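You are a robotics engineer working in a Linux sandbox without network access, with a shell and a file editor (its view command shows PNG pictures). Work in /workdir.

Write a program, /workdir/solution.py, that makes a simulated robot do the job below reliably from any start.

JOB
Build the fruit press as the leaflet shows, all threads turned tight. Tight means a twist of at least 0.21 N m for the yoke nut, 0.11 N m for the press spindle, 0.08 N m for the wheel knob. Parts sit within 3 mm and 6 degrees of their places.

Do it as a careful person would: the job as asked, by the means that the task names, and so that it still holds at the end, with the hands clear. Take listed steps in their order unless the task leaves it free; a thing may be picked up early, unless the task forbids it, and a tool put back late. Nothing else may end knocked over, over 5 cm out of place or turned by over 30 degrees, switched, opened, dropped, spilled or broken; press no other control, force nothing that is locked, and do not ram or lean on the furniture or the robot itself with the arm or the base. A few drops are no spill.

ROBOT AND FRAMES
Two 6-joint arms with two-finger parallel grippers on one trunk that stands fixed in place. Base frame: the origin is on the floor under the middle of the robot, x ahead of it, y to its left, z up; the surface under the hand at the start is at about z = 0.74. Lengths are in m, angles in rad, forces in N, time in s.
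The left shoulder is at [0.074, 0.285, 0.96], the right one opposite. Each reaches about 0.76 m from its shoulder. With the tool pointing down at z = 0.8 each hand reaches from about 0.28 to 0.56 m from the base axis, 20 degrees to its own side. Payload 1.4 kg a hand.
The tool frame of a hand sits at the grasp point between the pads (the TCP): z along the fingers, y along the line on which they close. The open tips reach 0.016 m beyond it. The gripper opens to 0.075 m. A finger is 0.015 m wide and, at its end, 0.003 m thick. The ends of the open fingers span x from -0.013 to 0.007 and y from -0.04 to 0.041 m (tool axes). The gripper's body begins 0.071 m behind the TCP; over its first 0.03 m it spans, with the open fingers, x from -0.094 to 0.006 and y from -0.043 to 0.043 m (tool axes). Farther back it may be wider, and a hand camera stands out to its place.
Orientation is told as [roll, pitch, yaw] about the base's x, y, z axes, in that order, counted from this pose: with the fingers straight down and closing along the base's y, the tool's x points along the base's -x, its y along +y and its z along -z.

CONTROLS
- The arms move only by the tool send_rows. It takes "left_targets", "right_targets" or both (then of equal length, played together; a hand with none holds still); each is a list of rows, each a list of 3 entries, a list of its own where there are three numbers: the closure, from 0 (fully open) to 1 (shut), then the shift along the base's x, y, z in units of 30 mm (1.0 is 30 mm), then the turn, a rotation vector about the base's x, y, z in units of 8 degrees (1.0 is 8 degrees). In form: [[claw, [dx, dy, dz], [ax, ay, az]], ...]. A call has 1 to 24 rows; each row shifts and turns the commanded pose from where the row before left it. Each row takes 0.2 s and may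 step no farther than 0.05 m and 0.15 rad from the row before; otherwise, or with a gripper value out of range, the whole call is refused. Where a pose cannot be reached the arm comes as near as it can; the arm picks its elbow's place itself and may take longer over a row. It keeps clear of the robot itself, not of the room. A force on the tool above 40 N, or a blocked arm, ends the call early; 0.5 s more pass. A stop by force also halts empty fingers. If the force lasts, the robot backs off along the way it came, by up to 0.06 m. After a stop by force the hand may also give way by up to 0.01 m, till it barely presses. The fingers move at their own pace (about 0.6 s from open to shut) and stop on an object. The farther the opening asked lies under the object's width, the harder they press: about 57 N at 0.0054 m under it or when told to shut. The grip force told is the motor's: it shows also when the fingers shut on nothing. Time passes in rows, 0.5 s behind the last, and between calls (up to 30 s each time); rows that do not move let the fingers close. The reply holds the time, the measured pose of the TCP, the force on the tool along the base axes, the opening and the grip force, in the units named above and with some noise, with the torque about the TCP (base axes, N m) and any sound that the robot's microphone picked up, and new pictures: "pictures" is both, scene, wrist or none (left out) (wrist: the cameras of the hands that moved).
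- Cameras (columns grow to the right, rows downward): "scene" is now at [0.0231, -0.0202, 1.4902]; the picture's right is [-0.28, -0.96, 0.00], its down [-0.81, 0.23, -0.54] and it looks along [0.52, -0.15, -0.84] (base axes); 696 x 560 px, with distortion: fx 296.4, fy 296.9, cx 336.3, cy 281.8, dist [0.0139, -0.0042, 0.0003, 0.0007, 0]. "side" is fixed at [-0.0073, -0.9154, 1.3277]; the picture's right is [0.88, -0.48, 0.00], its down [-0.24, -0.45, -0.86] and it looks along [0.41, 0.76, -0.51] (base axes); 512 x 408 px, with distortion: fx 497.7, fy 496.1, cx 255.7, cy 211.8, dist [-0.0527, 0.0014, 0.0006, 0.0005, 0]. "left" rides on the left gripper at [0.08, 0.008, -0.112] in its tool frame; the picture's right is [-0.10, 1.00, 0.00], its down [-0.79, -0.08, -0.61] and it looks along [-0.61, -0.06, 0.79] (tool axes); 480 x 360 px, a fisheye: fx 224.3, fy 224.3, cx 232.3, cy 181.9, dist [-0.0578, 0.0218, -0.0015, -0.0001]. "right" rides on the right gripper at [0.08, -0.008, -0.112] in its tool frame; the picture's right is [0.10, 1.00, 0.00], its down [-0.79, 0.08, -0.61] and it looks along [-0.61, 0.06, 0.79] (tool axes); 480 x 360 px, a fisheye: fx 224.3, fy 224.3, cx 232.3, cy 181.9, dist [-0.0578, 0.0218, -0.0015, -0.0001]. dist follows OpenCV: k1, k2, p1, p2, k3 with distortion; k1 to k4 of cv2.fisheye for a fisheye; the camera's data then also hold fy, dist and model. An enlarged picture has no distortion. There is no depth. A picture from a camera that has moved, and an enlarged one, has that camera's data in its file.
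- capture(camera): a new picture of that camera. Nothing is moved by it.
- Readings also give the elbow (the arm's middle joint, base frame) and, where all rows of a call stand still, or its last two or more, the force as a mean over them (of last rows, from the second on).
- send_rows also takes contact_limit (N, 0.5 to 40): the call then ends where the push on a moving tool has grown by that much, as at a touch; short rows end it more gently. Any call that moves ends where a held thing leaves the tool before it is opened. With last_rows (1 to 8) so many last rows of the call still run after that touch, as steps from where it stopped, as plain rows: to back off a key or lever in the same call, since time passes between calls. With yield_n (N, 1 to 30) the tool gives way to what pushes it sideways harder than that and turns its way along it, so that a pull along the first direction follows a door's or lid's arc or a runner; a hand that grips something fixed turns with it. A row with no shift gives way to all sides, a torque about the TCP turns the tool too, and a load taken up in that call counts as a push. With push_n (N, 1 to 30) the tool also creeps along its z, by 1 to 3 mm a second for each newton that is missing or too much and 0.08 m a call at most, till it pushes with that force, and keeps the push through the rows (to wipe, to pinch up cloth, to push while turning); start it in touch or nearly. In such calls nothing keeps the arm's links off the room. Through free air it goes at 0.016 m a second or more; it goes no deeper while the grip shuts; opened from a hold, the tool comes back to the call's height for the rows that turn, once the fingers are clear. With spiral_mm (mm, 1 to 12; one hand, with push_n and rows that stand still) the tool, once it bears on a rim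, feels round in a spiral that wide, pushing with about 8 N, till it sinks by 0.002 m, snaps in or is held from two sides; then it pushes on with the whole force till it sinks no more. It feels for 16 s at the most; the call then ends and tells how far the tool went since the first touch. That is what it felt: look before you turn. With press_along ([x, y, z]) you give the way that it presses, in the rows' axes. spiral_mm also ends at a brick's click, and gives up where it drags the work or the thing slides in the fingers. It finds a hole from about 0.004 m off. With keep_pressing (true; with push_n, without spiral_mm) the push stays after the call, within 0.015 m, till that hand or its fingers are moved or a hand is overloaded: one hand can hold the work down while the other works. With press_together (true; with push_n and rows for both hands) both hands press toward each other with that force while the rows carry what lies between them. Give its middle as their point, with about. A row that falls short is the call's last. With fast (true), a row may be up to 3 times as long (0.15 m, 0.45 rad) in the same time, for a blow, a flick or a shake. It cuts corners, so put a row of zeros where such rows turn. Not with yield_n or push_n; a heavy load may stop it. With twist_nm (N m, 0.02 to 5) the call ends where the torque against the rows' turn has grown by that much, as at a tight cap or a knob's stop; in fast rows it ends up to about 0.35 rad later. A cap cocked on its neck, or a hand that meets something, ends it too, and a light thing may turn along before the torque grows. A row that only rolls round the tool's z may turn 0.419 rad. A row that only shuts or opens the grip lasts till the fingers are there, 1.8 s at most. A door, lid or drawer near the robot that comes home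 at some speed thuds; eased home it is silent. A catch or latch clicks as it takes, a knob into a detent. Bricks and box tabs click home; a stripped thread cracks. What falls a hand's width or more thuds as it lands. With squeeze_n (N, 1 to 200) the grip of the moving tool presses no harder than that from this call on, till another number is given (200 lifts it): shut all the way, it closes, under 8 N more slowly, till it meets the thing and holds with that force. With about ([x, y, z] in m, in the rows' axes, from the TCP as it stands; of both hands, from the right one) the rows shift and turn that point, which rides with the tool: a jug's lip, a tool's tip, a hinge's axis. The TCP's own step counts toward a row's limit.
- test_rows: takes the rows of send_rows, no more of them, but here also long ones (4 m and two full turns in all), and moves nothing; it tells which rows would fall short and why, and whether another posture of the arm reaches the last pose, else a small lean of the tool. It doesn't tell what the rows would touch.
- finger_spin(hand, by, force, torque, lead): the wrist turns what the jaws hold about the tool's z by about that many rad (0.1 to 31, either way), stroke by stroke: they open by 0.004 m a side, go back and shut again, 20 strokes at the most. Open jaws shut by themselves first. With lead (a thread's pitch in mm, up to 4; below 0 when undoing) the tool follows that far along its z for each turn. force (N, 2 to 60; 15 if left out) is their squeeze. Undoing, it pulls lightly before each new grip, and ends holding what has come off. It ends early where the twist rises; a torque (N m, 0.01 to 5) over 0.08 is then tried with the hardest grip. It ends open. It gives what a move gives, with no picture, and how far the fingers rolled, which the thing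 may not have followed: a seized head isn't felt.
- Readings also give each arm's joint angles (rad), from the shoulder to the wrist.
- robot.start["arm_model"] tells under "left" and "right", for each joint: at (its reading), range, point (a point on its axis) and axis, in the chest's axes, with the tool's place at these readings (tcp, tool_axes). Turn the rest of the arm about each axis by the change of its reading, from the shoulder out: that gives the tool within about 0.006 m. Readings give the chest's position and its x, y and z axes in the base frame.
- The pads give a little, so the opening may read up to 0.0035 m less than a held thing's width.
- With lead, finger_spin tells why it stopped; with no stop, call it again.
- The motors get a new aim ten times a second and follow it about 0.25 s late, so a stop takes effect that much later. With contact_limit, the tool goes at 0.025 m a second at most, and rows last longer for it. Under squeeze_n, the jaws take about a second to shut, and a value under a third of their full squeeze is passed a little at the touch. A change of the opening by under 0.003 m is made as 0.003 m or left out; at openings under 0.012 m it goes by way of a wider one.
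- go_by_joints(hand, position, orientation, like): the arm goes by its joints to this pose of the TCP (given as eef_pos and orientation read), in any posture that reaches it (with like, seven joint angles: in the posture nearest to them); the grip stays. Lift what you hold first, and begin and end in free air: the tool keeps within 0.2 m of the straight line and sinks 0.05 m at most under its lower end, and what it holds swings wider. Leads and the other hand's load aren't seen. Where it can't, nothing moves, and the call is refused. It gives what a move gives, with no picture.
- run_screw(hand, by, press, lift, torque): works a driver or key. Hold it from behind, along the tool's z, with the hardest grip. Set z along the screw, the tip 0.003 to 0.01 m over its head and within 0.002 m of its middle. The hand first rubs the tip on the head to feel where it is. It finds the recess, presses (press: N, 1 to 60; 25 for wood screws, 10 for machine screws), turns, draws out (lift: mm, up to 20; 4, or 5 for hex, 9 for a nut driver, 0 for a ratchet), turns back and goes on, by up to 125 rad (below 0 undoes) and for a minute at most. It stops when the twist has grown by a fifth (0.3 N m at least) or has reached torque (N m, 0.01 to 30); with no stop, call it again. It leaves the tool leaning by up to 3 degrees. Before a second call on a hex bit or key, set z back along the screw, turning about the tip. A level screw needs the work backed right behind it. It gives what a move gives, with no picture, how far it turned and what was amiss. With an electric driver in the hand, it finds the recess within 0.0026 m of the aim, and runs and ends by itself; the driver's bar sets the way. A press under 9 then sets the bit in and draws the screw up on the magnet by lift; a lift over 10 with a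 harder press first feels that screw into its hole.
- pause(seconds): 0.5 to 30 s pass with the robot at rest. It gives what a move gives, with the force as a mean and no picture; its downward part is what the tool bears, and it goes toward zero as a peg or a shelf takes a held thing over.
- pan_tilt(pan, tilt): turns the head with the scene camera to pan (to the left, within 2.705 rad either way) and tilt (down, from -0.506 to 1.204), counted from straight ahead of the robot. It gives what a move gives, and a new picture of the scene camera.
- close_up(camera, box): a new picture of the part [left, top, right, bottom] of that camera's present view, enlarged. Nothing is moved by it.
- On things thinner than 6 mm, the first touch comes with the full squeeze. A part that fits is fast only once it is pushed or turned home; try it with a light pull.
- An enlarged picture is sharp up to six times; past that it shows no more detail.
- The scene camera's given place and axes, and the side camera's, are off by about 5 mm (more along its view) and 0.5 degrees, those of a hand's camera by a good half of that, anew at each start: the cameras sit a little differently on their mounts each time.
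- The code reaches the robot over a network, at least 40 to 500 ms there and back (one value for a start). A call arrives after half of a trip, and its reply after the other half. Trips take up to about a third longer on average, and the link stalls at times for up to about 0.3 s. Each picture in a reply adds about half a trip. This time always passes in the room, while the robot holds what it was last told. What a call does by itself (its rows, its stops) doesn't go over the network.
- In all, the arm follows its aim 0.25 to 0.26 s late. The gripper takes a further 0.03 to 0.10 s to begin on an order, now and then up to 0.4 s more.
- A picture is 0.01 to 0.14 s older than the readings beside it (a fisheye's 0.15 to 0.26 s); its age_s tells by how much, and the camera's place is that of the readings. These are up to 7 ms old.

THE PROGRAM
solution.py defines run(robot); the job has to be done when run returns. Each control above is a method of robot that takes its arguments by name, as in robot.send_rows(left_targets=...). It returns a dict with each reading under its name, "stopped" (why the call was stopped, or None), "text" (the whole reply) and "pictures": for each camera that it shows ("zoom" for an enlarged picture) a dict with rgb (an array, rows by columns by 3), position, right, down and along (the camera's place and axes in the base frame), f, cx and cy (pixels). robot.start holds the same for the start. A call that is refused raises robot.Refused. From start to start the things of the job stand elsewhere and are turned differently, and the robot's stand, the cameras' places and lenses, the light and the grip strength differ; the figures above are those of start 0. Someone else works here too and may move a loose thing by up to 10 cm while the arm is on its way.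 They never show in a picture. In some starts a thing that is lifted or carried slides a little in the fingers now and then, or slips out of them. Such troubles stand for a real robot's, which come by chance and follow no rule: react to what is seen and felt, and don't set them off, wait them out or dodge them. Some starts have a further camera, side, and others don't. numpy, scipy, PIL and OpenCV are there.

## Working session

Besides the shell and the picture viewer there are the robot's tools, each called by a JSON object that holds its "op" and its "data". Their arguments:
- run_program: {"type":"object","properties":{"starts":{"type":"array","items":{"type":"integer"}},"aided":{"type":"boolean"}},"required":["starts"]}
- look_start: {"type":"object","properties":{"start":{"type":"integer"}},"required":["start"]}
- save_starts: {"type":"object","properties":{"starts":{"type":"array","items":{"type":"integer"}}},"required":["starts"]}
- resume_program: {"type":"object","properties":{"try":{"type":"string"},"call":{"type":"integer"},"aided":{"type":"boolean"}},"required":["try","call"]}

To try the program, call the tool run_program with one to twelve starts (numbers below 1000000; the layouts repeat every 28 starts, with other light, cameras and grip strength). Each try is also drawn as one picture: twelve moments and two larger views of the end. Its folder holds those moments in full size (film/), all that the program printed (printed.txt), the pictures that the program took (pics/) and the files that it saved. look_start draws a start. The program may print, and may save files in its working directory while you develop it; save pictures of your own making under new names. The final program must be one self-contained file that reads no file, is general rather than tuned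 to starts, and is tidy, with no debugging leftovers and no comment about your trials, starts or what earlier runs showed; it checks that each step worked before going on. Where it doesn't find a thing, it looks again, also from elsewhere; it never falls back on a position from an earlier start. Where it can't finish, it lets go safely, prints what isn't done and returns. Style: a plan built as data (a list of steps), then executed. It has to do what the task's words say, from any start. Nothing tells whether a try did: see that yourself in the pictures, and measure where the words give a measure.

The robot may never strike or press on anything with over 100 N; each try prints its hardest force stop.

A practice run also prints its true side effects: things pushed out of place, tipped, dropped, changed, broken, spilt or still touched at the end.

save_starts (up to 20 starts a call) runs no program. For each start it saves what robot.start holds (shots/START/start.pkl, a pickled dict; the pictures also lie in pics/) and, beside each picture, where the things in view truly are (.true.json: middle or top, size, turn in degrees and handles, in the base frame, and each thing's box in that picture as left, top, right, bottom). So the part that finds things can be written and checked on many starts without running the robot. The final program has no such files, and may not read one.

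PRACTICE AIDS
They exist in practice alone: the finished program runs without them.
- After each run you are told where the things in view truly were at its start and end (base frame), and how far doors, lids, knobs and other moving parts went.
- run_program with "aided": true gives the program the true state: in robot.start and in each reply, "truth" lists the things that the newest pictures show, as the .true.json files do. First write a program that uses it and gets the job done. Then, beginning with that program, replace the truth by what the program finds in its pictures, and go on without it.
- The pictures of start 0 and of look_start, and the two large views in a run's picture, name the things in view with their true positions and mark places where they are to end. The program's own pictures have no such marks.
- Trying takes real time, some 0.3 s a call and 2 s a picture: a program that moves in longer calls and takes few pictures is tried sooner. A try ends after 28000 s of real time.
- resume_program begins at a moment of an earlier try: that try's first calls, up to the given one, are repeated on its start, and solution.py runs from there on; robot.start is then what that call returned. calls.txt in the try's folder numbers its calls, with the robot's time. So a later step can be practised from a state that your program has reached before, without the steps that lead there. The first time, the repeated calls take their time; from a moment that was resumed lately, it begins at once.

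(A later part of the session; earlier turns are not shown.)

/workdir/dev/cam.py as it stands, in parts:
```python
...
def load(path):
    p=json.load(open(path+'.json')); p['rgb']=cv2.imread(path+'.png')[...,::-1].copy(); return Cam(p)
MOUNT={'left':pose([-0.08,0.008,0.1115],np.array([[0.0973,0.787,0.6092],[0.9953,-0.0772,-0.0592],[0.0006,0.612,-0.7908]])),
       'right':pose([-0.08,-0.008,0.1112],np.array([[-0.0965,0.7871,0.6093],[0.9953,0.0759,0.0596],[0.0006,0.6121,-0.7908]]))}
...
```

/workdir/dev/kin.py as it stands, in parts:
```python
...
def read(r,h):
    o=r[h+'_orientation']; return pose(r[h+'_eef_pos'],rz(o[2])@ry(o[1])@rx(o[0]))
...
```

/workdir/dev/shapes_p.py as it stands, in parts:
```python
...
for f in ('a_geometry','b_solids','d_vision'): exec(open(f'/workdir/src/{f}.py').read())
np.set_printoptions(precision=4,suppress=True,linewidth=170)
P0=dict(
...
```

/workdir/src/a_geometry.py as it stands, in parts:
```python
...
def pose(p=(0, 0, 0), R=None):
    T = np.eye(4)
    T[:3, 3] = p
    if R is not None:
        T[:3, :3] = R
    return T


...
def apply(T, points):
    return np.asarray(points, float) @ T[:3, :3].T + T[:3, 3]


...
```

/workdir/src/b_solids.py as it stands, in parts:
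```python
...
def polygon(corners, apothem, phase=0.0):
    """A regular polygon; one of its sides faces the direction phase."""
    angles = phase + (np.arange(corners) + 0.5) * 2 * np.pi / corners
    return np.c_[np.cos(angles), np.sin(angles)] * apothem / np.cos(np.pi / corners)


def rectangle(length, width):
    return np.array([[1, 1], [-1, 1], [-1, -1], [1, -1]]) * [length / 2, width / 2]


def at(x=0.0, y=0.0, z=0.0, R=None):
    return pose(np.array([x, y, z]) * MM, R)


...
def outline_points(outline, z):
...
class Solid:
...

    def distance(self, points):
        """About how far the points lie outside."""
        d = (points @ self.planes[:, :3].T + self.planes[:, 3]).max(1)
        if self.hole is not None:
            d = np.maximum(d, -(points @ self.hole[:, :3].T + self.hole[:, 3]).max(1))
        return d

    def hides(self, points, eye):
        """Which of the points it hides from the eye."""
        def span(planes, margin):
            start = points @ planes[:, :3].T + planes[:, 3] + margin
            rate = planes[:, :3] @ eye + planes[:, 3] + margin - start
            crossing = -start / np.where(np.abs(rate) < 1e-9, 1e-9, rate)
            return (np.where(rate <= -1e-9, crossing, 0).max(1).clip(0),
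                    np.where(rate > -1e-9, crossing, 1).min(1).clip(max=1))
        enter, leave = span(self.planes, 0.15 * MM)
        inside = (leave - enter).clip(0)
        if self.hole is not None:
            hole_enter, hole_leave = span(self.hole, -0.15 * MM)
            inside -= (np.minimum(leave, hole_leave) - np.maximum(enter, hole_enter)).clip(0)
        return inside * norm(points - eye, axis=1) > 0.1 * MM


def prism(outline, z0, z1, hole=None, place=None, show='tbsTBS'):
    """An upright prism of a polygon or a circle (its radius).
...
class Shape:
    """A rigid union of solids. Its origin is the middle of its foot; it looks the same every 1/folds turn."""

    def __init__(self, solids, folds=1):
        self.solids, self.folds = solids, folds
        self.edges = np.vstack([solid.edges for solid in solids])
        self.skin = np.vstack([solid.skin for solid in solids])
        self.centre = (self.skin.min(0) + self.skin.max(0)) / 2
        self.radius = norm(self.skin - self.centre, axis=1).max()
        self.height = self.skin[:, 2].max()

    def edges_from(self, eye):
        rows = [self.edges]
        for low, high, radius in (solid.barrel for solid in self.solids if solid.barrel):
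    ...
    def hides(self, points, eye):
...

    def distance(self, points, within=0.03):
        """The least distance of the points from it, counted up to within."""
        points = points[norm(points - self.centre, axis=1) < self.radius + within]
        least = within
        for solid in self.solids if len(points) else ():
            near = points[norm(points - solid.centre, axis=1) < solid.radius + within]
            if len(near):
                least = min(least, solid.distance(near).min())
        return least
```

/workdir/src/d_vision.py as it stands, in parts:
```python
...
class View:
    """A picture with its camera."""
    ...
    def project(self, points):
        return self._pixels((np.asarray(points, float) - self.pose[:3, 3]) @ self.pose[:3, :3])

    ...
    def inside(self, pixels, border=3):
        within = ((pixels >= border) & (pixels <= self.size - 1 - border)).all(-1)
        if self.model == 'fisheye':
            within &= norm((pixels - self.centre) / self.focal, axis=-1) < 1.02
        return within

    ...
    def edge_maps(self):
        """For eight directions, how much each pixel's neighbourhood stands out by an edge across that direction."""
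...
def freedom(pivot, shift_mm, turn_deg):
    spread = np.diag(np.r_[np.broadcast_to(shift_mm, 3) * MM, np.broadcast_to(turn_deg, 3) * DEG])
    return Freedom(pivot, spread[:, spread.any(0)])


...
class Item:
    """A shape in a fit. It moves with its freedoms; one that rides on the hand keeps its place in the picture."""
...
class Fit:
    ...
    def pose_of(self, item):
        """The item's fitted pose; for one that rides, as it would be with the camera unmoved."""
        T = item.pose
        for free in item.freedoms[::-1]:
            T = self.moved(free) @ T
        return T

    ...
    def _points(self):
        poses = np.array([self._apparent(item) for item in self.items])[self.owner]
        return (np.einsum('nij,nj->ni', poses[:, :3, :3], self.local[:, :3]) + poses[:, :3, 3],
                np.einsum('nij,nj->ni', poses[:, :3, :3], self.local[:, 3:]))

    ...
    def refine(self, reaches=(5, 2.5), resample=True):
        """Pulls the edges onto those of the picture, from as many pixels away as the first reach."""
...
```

```bash
cd /workdir; python3 - <<'E'
import re
s=open('src/b_solids.py').read()
a=s.index('    def distance(self, points):'); b=s.index('    def hides(self, points, eye):')
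s=s[:a]+'''    def heights(self, T, x, y):
        """With the solid at T: the height of its top over the points (x, y), or -inf where it is not."""
        def sides(planes):
            planes = planes @ inv(T)
            return x[..., None] * planes[:, 0] + y[..., None] * planes[:, 1] + planes[:, 3], planes[:, 2]
        level, slope = sides(self.planes)
        z = -level / np.where(np.abs(slope) < 1e-6, 1e-6, slope)
        top = np.where(slope > -1e-6, z, np.inf).min(-1)
        there = top > np.where(slope <= -1e-6, z, -np.inf).max(-1)
        if self.hole is not None and abs(T[2, 2]) > 0.99:
            level, slope = sides(self.hole)
            there &= (level + np.where(there, top, 0)[..., None] * slope).max(-1) > 0
        return np.where(there, top, -np.inf)

'''+s[b:]
a=s.index('    def distance(self, points, within=0.03):')
s=s[:a].rstrip()+'\n'
s=s.replace('''    """A rigid union of solids. Its origin is the middle of its foot; it looks the same every 1/folds turn."""

    def __init__(self, solids, folds=1):
        self.solids, self.folds = solids, folds
''','''    """A rigid union of solids. Its origin is the middle of its foot."""

    def __init__(self, solids):
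        self.solids = solids
''')
open('src/b_solids.py','w').write(s)
s=open('dev/shapes_p.py').read()
s=s.replace("np.set_printoptions","_Shape=Shape\nShape=lambda S,folds=1:_Shape(S)\nnp.set_printoptions",1)
open('dev/shapes_p.py','w').write(s)
E
cd dev; cat > w1.py <<'E'
from truthw import *
import pickle
L=pickle.load(open('../runs/004_start0/log.pkl','rb'))
ims=[]
for e in L:
    if e['tag'] in('wheel','spindle','sieve','hoop','knob','nut','cap') and e['pic'].get('model')!='fisheye':
        print(e['tag'],e['pic']['f']); ims.append((255*(e['pic']['rgb'][...,::-1]/255.)**.7).astype('uint8'))
while len(ims)%4: ims.append(ims[0]*0)
cv2.imwrite('../v/a.png',np.vstack([np.hstack(ims[i:i+4]) for i in range(0,len(ims),4)]))
E
python3 w1.py
```

```text
cap 519.1
knob 652.6
nut 642.1
spindle 535.9
spindle 533.3
sieve 234.6
sieve 740.6
sieve 285.8
sieve 753.8
wheel 401.2
```

View /workdir/v/a.png

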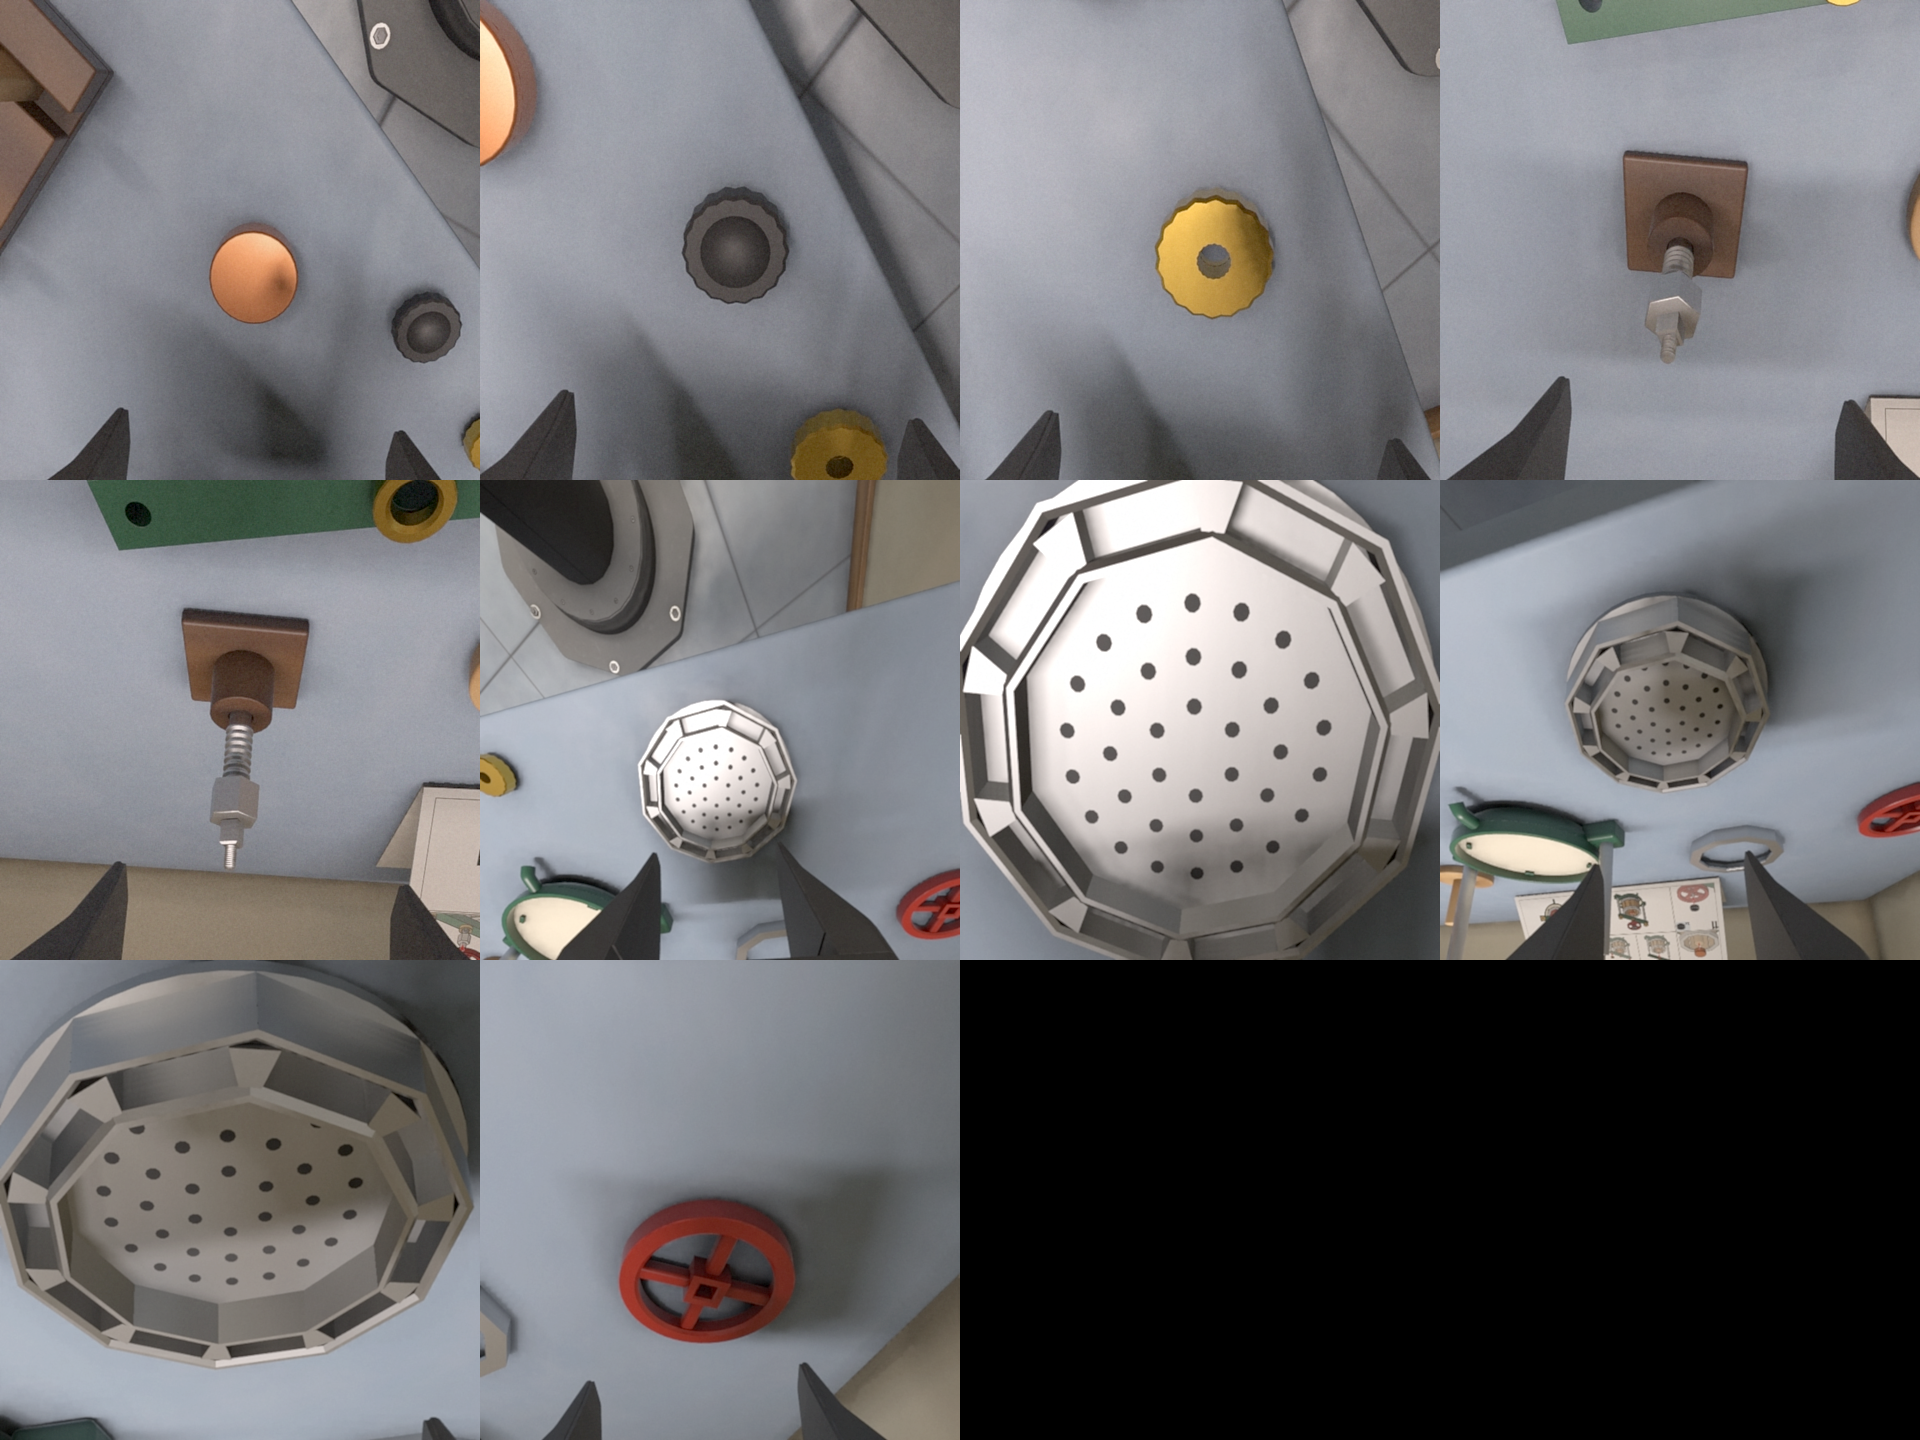

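```bash
cd /workdir; cat > src/c_parts.py <<'E'


# ---------------------------------------------------------------- the parts (mm)

POST_X, POST_SHOULDER, STUD_TOP, DISH_FLOOR = 94.2, 145.0, 172.0, 21.5
SIEVE_FLOOR, SIEVE_TOP, STAVE_RING, STAVE_LENGTH = 4.0, 17.5, 49.3, 76.0
HOOP_SKIRT, BLOCK_TOP, CAP_SOCKET, YOKE_TOP, BUSH_TOP = 12.0, 84.0, 10.0, 16.0, 24.0
HEX_FOOT, HEX_TOP, SQUARE_TOP, SPINDLE_TOP, WHEEL_TOP = 60.0, 80.0, 90.0, 103.0, 12.0
RACK_FLOOR, HOLDER_FLOOR = 8.0, 7.0

# log(red / green) and log(blue / green), less the table's, and how far each may stray
COLOURS = {'table': (0, 0, 0.1, 0.1), 'cream': (0.14, -0.23, 0.08, 0.09), 'steel': (0.12, -0.13, 0.07, 0.08),
           'green': (-0.42, -0.25, 0.2, 0.25), 'wood': (0.41, -0.52, 0.12, 0.15), 'brown': (0.42, -0.33, 0.13, 0.13),
           'copper': (0.62, -0.55, 0.17, 0.22), 'brass': (0.32, -1.1, 0.17, 0.35), 'red': (1.4, -0.3, 0.4, 0.3),
           'black': (0.1, -0.1, 0.12, 0.12)}


def around(count, place, phase=0.0):
    """Copies of a place, evenly turned about z."""
    return [at(R=rz(phase + 2 * np.pi * k / count)) @ place for k in range(count)]


def base_shape():
    solids = [prism(79.8, 18.5, 33, 75.1, show='tT'), prism(75.1, 3, DISH_FLOOR, show='t'),
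              prism(5, 0, 22, place=at(0, -80, 17, rx(np.pi / 2)), show='s')]
    solids += [prism(rectangle(4.4, 11), DISH_FLOOR, 25.6, place=place, show='tb')
               for place in around(4, at(64.4), np.pi / 4)]
    for side in around(2, at()):
        solids += [prism(rectangle(31.4, 28.5), 0, 20.8, place=side @ at(93.7), show='tb'),
                   prism(7.4, 20.8, POST_SHOULDER, place=side @ at(POST_X)),
                   prism(3.8, POST_SHOULDER, STUD_TOP, place=side @ at(POST_X), show='ts')]
    return Shape(solids)


def sieve_shape():
    side = np.array([[44.5, 12.4], [53.5, 12.4]])
    wedge = np.vstack([side, (side * [1, -1] @ rz(np.pi / 5)[:2, :2].T)[::-1]])
    solids = [prism(60.6, 0, SIEVE_FLOOR, show='t'),
              prism(polygon(10, 56.6), SIEVE_FLOOR, SIEVE_TOP, polygon(10, 55.4), show='tbsT'),
              prism(polygon(10, 44.2), SIEVE_FLOOR, SIEVE_TOP, polygon(10, 43), show='tTBS')]
    solids += [prism(wedge, SIEVE_FLOOR, 16, place=place, show='t') for place in around(10, at())]
    solids[0].mark(1.6, [place for ring in (1, 2, 3) for place in around(6 * ring, at(10.95 * ring, z=SIEVE_FLOOR))])
    return Shape(solids)


def rack_shape():
    return Shape([prism(rectangle(95.7, 272.4), 0, RACK_FLOOR, show='b'),
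                  prism(rectangle(46.5, 272.4), RACK_FLOOR, 23.7, show='ts')]
                 + [prism(rectangle(14.9, 272.4), RACK_FLOOR, 23.7, place=place, show='ts')
                    for place in around(2, at(40.4))])


def yoke_shape():
    bar = prism(rectangle(214.3, 26), 0, YOKE_TOP)
    bar.mark(4.4, around(2, at(POST_X, z=YOKE_TOP)))
    return Shape([bar, prism(12.6, YOKE_TOP, BUSH_TOP, 8.8, show='tbsT')])


def spindle_shape():
    return Shape([prism(5.5, 0, 30, show='bs'), prism(6.8, 30, HEX_FOOT, show='bs'),
                  prism(polygon(6, 11), HEX_FOOT, HEX_TOP), prism(rectangle(10, 10), HEX_TOP, SQUARE_TOP),
                  prism(3, SQUARE_TOP, SPINDLE_TOP)])


def wheel_shape():
    return Shape([prism(45, 0, WHEEL_TOP, 36), prism(rectangle(19, 19), 0, WHEEL_TOP, rectangle(11, 11))]
                 + [prism(rectangle(27, 7), 2, 10, place=place, show='tb') for place in around(4, at(22.7))])


def pinch(x, y, z, axis_deg, width):
    """A place for the pads: a frame between them whose y is the closing line, and the width there."""
    return at(x, y, z, rz((axis_deg - 90) * DEG)), width * MM


@dataclass(eq=False)
class Kind:
    """What is known of a part before it is seen."""
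    name: str
    shape: Shape
    colours: tuple
    looks: int               # turns about z at which it looks the same; 0 where it is round
    folds: int               # turns about z at which it fits the hand and its place
    pinches: tuple = ()
    rests: tuple = ()        # how it may lie after a fall


BASE = Kind('base', base_shape(), ('cream', 'green'), 1, 24, (pinch(77.5, 0, 31, 0, 4.7),))
SIEVE = Kind('sieve', sieve_shape(), ('steel',), 2, 10, (pinch(49.8, 0, 15, 0, 13.6),))
STAVE = Kind('stave', Shape([prism(rectangle(7.8, 23.6), 0, STAVE_LENGTH)]), ('wood',), 2, 2,
             (pinch(0, 0, 69, 0, 8),))
HOOP = Kind('hoop', Shape([prism(polygon(10, 58.6), HOOP_SKIRT, 15, polygon(10, 45.9), show='tTB'),
                           prism(polygon(10, 58.6), 0, HOOP_SKIRT, polygon(10, 55), show='bs')]),
            ('steel',), 10, 10, (pinch(52.2, 0, 13, 0, 12.7),))
BLOCK = Kind('block', Shape([prism(40.1, 0, 13.5), prism(13.8, 13.5, BLOCK_TOP)]), ('wood',), 0, 24,
             (pinch(0, 0, 76, 0, 27.6),))
CAP = Kind('cap', Shape([prism(17.1, 0, 17)]), ('copper',), 0, 24, (pinch(0, 0, 12, 0, 34.2),))
YOKE = Kind('yoke', yoke_shape(), ('green', 'brass'), 2, 2, (pinch(0, 0, 11, 90, 26),))
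NUT = Kind('nut', Shape([prism(14.9, 0, 13.6, 4.1, show='tbsT')]), ('brass',), 0, 24, (pinch(0, 0, 11, 0, 29.8),))
SPINDLE = Kind('spindle', spindle_shape(), ('steel',), 2, 6, (pinch(0, 0, 70, 0, 22),))
WHEEL = Kind('wheel', wheel_shape(), ('red',), 4, 4, (pinch(28.6, 28.6, 11, 45, 9),))
KNOB = Kind('knob', Shape([prism(13.1, 0, 14.2), prism(9, 13.2, 14.2, show='t')]), ('black',), 0, 24,
            (pinch(0, 0, 11, 0, 26.2),))
RACK = Kind('rack', rack_shape(), ('brown', 'wood'), 2, 2)
HOLDER = Kind('holder', Shape([prism(rectangle(61, 61), 0, HOLDER_FLOOR, show='tb'),
                               prism(15.5, HOLDER_FLOOR, 34, 6.8, show='tbsT')]), ('brown',), 4, 4)

RACK_SLOTS = [at(row, 55 * k, RACK_FLOOR) for row in (-28.1, 28.1) for k in range(-2, 3)]
E
python3 - <<'E'
s=open('/workdir/src/b_solids.py').read()
s=s.replace('''    def heights(self''','''    def mark(self, radius, places):
        """Adds the edges of round holes that only need to be seen."""
        rim = outline_points(radius * MM, 0)
        self.edges = np.vstack([self.edges] + [np.c_[apply(place, rim[:, :3]), rim[:, 3:]] for place in places])

    def heights(self''')
open('/workdir/src/b_solids.py','w').write(s)
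E
cat > src/e_survey.py <<'E'


# ---------------------------------------------------------------- finding things in a wide picture

def ground_grid(step, z=TABLE_Z):
    """Points on the table's plane, as far as any arm reaches."""
    x, y = np.meshgrid(np.arange(0.08, 0.9, step), np.arange(-0.8, 0.8, step), indexing='ij')
    points = np.c_[x.ravel(), y.ravel(), np.full(x.size, z)]
    return points[np.min([norm(points[:, :2] - SHOULDER[hand][:2], axis=1) for hand in HANDS], 0) < 0.8]


def stitched(tiles):
    """One picture out of enlarged pictures from one place."""
    f = np.mean([tile['f'] for tile in tiles])
    boxes = np.array([(np.array([[0, 0], tile['rgb'].shape[1::-1]]) - [tile['cx'], tile['cy']]) * f / tile['f']
                      for tile in tiles])
    low = boxes[:, 0].min(0)
    size = tuple((boxes[:, 1].max(0) - low).astype(int).tolist())
    rgb = np.zeros((size[1], size[0], 3), np.uint8)
    for tile, box in zip(tiles, boxes):
        warp = np.c_[np.eye(2) * f / tile['f'], box[0] - low]
        cv2.warpAffine(tile['rgb'], warp, size, rgb, cv2.INTER_CUBIC, cv2.BORDER_TRANSPARENT)
    return {**tiles[0], 'rgb': rgb, 'f': f, 'cx': -low[0], 'cy': -low[1]}


class Palette:
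    """The colours of a picture, counted from that of the table, which is what most of the work area shows."""

    def __init__(self, view):
        self.view = view
        logs = np.log(cv2.GaussianBlur(view.rgb.astype(np.float32), (0, 0), 1.0) + 3)
        self.chroma, self.light = logs[..., [0, 2]] - logs[..., 1:2], logs[..., 1]
        pixels = view.project(ground_grid(0.008))
        columns, rows = pixels[view.inside(pixels)].round().astype(int).T
        lit = self.light[rows, columns] > np.percentile(self.light[rows, columns], 80) - 0.6
        chroma, light = self.chroma[rows, columns][lit], self.light[rows, columns][lit]
        blueness = chroma[:, 1] - chroma[:, 0]
        table = np.abs(blueness - np.percentile(blueness, 80)) < 0.07
        self.chroma -= np.median(chroma[table], 0)
        self.light -= np.median(light[table])

    def mask(self, names):
        masks = []
        for name in names:
            a, b, spread_a, spread_b = COLOURS[name]
            like = np.exp(-((self.chroma[..., 0] - a) / spread_a) ** 2 / 2 - ((self.chroma[..., 1] - b) / spread_b) ** 2 / 2)
            if name == 'black':
                like *= self.light < cv2.blur(self.light, (61, 61)) - 0.3
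            masks.append(like)
        return np.max(masks, 0)


def outline_from_above(shape, rest):
    """Edge points, points on the top, and points on the table around it, for a shape that lies in the pose rest."""
    edges = np.c_[apply(rest, shape.edges[:, :3]), shape.edges[:, 3:] @ rest[:3, :3].T]
    eye = apply(inv(rest), UP * 5)
    edges = edges[~shape.hides(shape.edges[:, :3], eye) & (np.abs(edges[:, 5]) < 0.7)]
    skin = apply(rest, shape.skin)
    low, high = skin.min(0)[:2] - 0.012, skin.max(0)[:2] + 0.012
    x, y = np.random.default_rng(0).uniform(low, high, (1500, 2)).T
    z = np.max([solid.heights(rest, x, y) for solid in shape.solids], 0)
    tops, beside = np.c_[x, y, z][z > 0], np.c_[x, y, 0 * x][z <= 0]
    return edges[np.linspace(0, len(edges) - 1, 70).astype(int)], tops[:40], beside[:25]


def candidates(view, mask, shape, rest, looks, places, count=4):
    """The likeliest poses of a shape on the table, by its colour's mask and by the picture's edges."""
    edges, tops, beside = outline_from_above(shape, rest)
    reach = norm(tops[:, :2], axis=1).max()
    pixels = view.project(places + UP * tops[:, 2].mean())
    places, pixels = places[view.inside(pixels)], pixels[view.inside(pixels)]
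    if not len(places):
        return []
    window = int(1.5 * reach * view.focal[0] / np.median(norm(places - view.pose[:3, 3], axis=1))) | 1
    standing_out = cv2.blur(mask, (window, window)) - 0.7 * cv2.blur(mask, (2 * window + 1, 2 * window + 1))
    places = places[np.argsort(-standing_out[pixels[:, 1].astype(int), pixels[:, 0].astype(int)])[:1500]]
    pixels, slopes = view.slopes(places)
    maps, mask = view.edge_maps(), np.pad(mask, 1)

    def cells(points):
        where = pixels[:, None] + points @ slopes.transpose(0, 2, 1) + 1.5
        return tuple(np.clip(where[..., k], 0, view.size[k] + 1).astype(int) for k in (1, 0))
    yaws = np.arange(0, 2 * np.pi / looks, min(0.25, 0.005 / reach)) if looks else [0.0]
    scores = []
    for turn in map(rz, yaws):
        along = edges[:, 3:] @ turn.T @ slopes.transpose(0, 2, 1)
        direction = np.round(np.arctan2(along[..., 0], -along[..., 1]) / (np.pi / 8)).astype(int) % 8
        scores.append(maps[(direction, *cells(edges[:, :3] @ turn.T))].mean(1)
                      + 0.5 * mask[cells(tops @ turn.T)].mean(1) - 0.3 * mask[cells(beside @ turn.T)].mean(1))
    scores, found = np.array(scores), []
    for _ in range(count):
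        turn, place = np.unravel_index(scores.argmax(), scores.shape)
        found.append(pose(places[place], rz(yaws[turn])) @ rest)
        scores[:, norm(places - places[place], axis=1) < 0.5 * reach] = -9
    return found


def colour_share(view, mask, shape, T, rest):
    """How much of the top of a shape at T has its colour."""
    pixels = view.project(apply(T @ inv(rest), outline_from_above(shape, rest)[1]))
    return mask[tuple(np.clip(pixels, 0, view.size - 1).round().astype(int).T[::-1])].mean()
E
cat > dev/lib.py <<'E'
import sys,glob,json,pickle,time,os
for _f in sorted(glob.glob('/workdir/src/*.py')): exec(compile(open(_f).read(),_f,'exec'))
np.set_printoptions(precision=4,suppress=True,linewidth=170)
U=np.r_[[1000]*3,[57.3]*3]
def loadpic(path):
    if path.endswith('.png'): path=path[:-4]
    p=json.load(open(path+'.json')); p['rgb']=cv2.imread(path+'.png')[...,::-1].copy(); return p
def draw(F,k=2,gamma=0.7,im=None):
    if im is None: im=cv2.resize((255*(F.view.rgb[...,::-1]/255.)**gamma).astype('uint8'),None,fx=k,fy=k,interpolation=cv2.INTER_CUBIC)
    if len(getattr(F,'owner',[])):
        px=F.view.project(F._points()[0]); hits=F.hits if len(getattr(F,'hits',[]))==len(px) else np.zeros(len(px))
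        for u,h in zip(px,hits):
            cv2.circle(im,tuple(int(v) for v in ((u+.5)*k-.5)*16),12,(0,255,0) if h>.5 else (0,0,255),-1,cv2.LINE_AA,4)
    return im
def truth(s): 
    out={}
    for f in glob.glob(f'/workdir/shots/{s}/pics/*.true.json'):
        t=json.load(open(f)); 
        for x in (t if isinstance(t,list) else t['things']): out[x['name'],tuple(x['centre'])]=x
    return list(out.values())
E
cd dev; cat > s1.py <<'E'
from lib import *
for s in map(int,sys.argv[1:]):
    t0=time.time()
    v=View(stitched([loadpic(f) for f in sorted(glob.glob(f'../runs/008_start{s}/pics/*zoom.png'))])); pal=Palette(v); G=ground_grid(.004); im=None; txt=''
    for K in (BASE,RACK,SIEVE,HOOP,BLOCK,YOKE,HOLDER,WHEEL,CAP,NUT,KNOB):
        m=pal.mask(K.colours); res=[]
        for T in candidates(v,m,K.shape,np.eye(4),K.looks,G):
            it=Item(K.shape,T,(freedom(T,(3,3,0),(0,0,4 if K.looks else 0)),)); F=Fit(v,[it]).refine((6,4,2.5)); T=F.pose_of(it)
            res.append((it.match,colour_share(v,m,K.shape,T,np.eye(4)),T,F))
        res.sort(key=lambda r:-r[0]-.5*r[1])
        for r in res[:2 if K is NUT else 1]: im=draw(r[3],1,im=im)
        txt+=f' {K.name[:4]} '+'|'.join(f'{r[0]*100:.0f},{r[1]*100:.0f}' for r in res[:3 if K is NUT else 2])
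    print(s,txt,round(time.time()-t0,1)); cv2.imwrite(f'../v/s{s}.png',im)
E
export OMP_NUM_THREADS=1 OPENBLAS_NUM_THREADS=1; python3 s1.py 0 1 2 3 4 5 & python3 s1.py 6 7 8 9 10 11; wait
```

```text
0  base 79,89|13,70 rack 69,78|46,52 siev 66,94|26,81 hoop 58,85|31,80 bloc 88,84|16,74 yoke 85,76|43,55 hold 61,65|41,57 whee 70,91|21,39 cap 94,84|59,70 nut 85,68|69,83|68,79 knob 86,89|60,89 3.2
1  base 70,88|4,90 rack 54,75|50,62 siev 67,91|18,93 hoop 58,82|26,91 bloc 89,88|32,78 yoke 88,81|45,58 hold 64,74|27,63 whee 70,91|12,51 cap 88,74|49,58 nut 73,88|70,77|67,77 knob 84,89|49,85 3.4
2  base 56,83|27,66 rack 51,63|35,47 siev 57,87|21,95 hoop 60,82|31,80 bloc 83,82|51,83 yoke 84,80|46,60 hold 60,68|36,65 whee 73,91|16,46 cap 90,65|66,26 nut 86,78|80,80|79,80 knob 86,89|68,88 3.0
3  base 83,88|13,73 rack 75,76|50,61 siev 62,92|25,89 hoop 61,87|29,82 bloc 90,85|26,85 yoke 91,79|46,58 hold 67,68|37,66 whee 70,90|19,45 cap 92,73|57,59 nut 79,73|72,77|72,74 knob 84,94|83,92 2.9
4  base 80,89|10,65 rack 74,73|50,56 siev 65,94|27,83 hoop 57,82|31,83 bloc 90,87|49,88 yoke 85,75|38,59 hold 62,66|38,57 whee 71,92|12,53 cap 92,74|45,75 nut 77,83|73,79|70,77 knob 85,89|85,89 2.8
5  base 69,89|25,61 rack 57,79|37,61 siev 55,92|15,93 hoop 55,86|20,87 bloc 81,85|47,87 yoke 84,78|45,60 hold 56,65|38,67 whee 69,93|12,51 cap 82,77|70,22 nut 77,89|69,90|46,73 knob 73,87|72,87 2.8
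6  base 80,81|4,84 rack 72,79|51,62 siev 66,86|18,96 hoop 75,82|25,88 bloc 93,86|50,86 yoke 65,64|37,54 hold 68,67|26,70 whee 61,94|12,46 cap 90,72|57,64 nut 79,74|68,62|45,53 knob 88,90|88,90 3.1
7  base 48,93|19,74 rack 71,77|48,59 siev 59,93|17,94 hoop 64,85|30,82 bloc 88,87|31,83 yoke 76,71|37,54 hold 63,72|35,54 whee 66,91|12,54 cap 75,26|63,24 nut 80,80|65,22|39,51 knob 56,26|56,26 3.2
8  base 52,91|5,87 rack 52,79|23,65 siev 68,92|29,87 hoop 57,87|38,78 bloc 82,84|38,78 yoke 73,71|40,54 hold 58,68|32,74 whee 76,89|19,46 cap 90,89|90,89 nut 83,72|77,81|75,81 knob 85,83|71,87 3.0
9  base 54,87|6,91 rack 50,65|33,46 siev 63,91|24,88 hoop 64,82|28,90 bloc 81,83|53,87 yoke 84,80|46,59 hold 63,76|31,62 whee 73,92|15,50 cap 89,69|60,62 nut 85,78|76,79|79,43 knob 84,85|58,81 3.1
10  base 72,88|26,60 rack 68,67|47,50 siev 65,92|21,76 hoop 59,84|22,89 bloc 84,88|31,81 yoke 88,78|45,60 hold 60,69|33,68 whee 72,91|12,48 cap 83,70|59,55 nut 78,86|77,86|76,86 knob 83,88|65,88 3.0
11  base 71,90|14,72 rack 59,84|44,59 siev 64,90|20,78 hoop 60,83|27,79 bloc 82,87|50,63 yoke 75,71|45,55 hold 70,71|37,55 whee 72,91|18,46 cap 94,87|53,73 nut 85,81|80,83|79,80 knob 82,87|62,84 3.0
```

```bash
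cd /workdir; python3 - <<'E'
import cv2,numpy as np
ims=[cv2.imread(f'v/s{s}.png') for s in (2,5,7,8)]
h=min(i.shape[0] for i in ims); w=min(i.shape[1] for i in ims)
ims=[cv2.resize(i[:h,:w],None,fx=.7,fy=.7,interpolation=cv2.INTER_AREA) for i in ims]
cv2.imwrite('v/a.png',np.vstack([np.hstack(ims[:2]),np.hstack(ims[2:])]))
E
```

```text
(no output)
```

View /workdir/v/a.png

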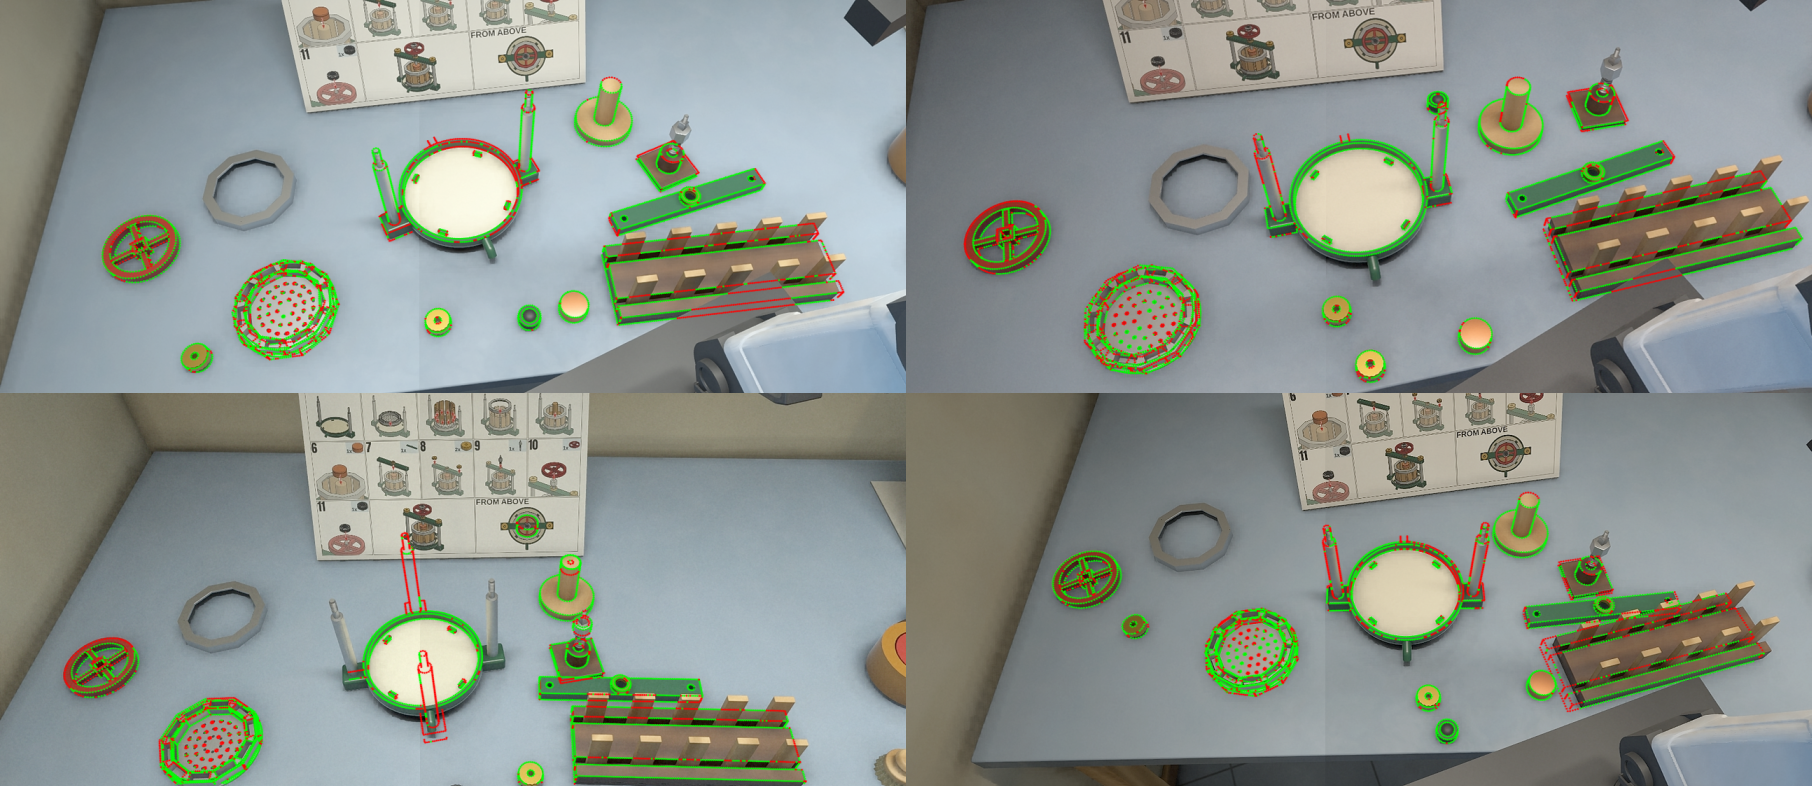

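```bash
cd /workdir/dev; cat > g1.py <<'E'
from lib import *
from cam import MOUNT
L=pickle.load(open('../runs/009_start0/log.pkl','rb'))
print([(i,e['cam'],e['tag'],round(e['pic']['f']),e['r'][e['cam']+'_width'] if e['cam'] in HANDS else '') for i,e in enumerate(L)])
ims=[]
for e in L:
    if e['cam'] not in HANDS or e['pic'].get('model'): continue
    h=e['cam']; v=View(e['pic']); v.pose=MOUNT[h]; w=e['r'][h+'_width']*500
    im=cv2.resize((255*(v.rgb[...,::-1]/255.)**.55).astype('uint8'),None,fx=1.25,fy=1.25,interpolation=cv2.INTER_CUBIC)
    for s in(1,-1):
        sec=lambda z,x1,t:[(-7,s*w,z),(x1,s*w,z),(x1,s*(w+t),z),(-7,s*(w+t),z)]
        S=np.array([sec(-16,4,2.8),sec(0,17,5),sec(12,29,8),sec(30,47,14)])*MM; px=(v.project(S)*1.25*16).astype(int)
        for k in range(4): cv2.polylines(im,[px[:,k]],False,(0,255,255),1,cv2.LINE_AA,4)
        cv2.polylines(im,[px[0]],True,(0,255,255),1,cv2.LINE_AA,4)
    ims.append(im)
while len(ims)%3: ims.append(ims[0]*0)
ims=ims[:6]
cv2.imwrite('../v/a.png',np.vstack([np.hstack(ims[i:i+3]) for i in range(0,len(ims),3)]))
E
python3 g1.py
```

```text
[(0, 'side', 'alongy', 1087, ''), (1, 'right', '', 224, 0.075), (2, 'side', 'alongx', 1087, ''), (3, 'right', '', 224, 0.075), (4, 'side', 'alongx', 1087, ''), (5, 'right', '', 224, 0.0), (6, 'right', '', 845, 0.0), (7, 'right', '', 607, 0.0749)]
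```

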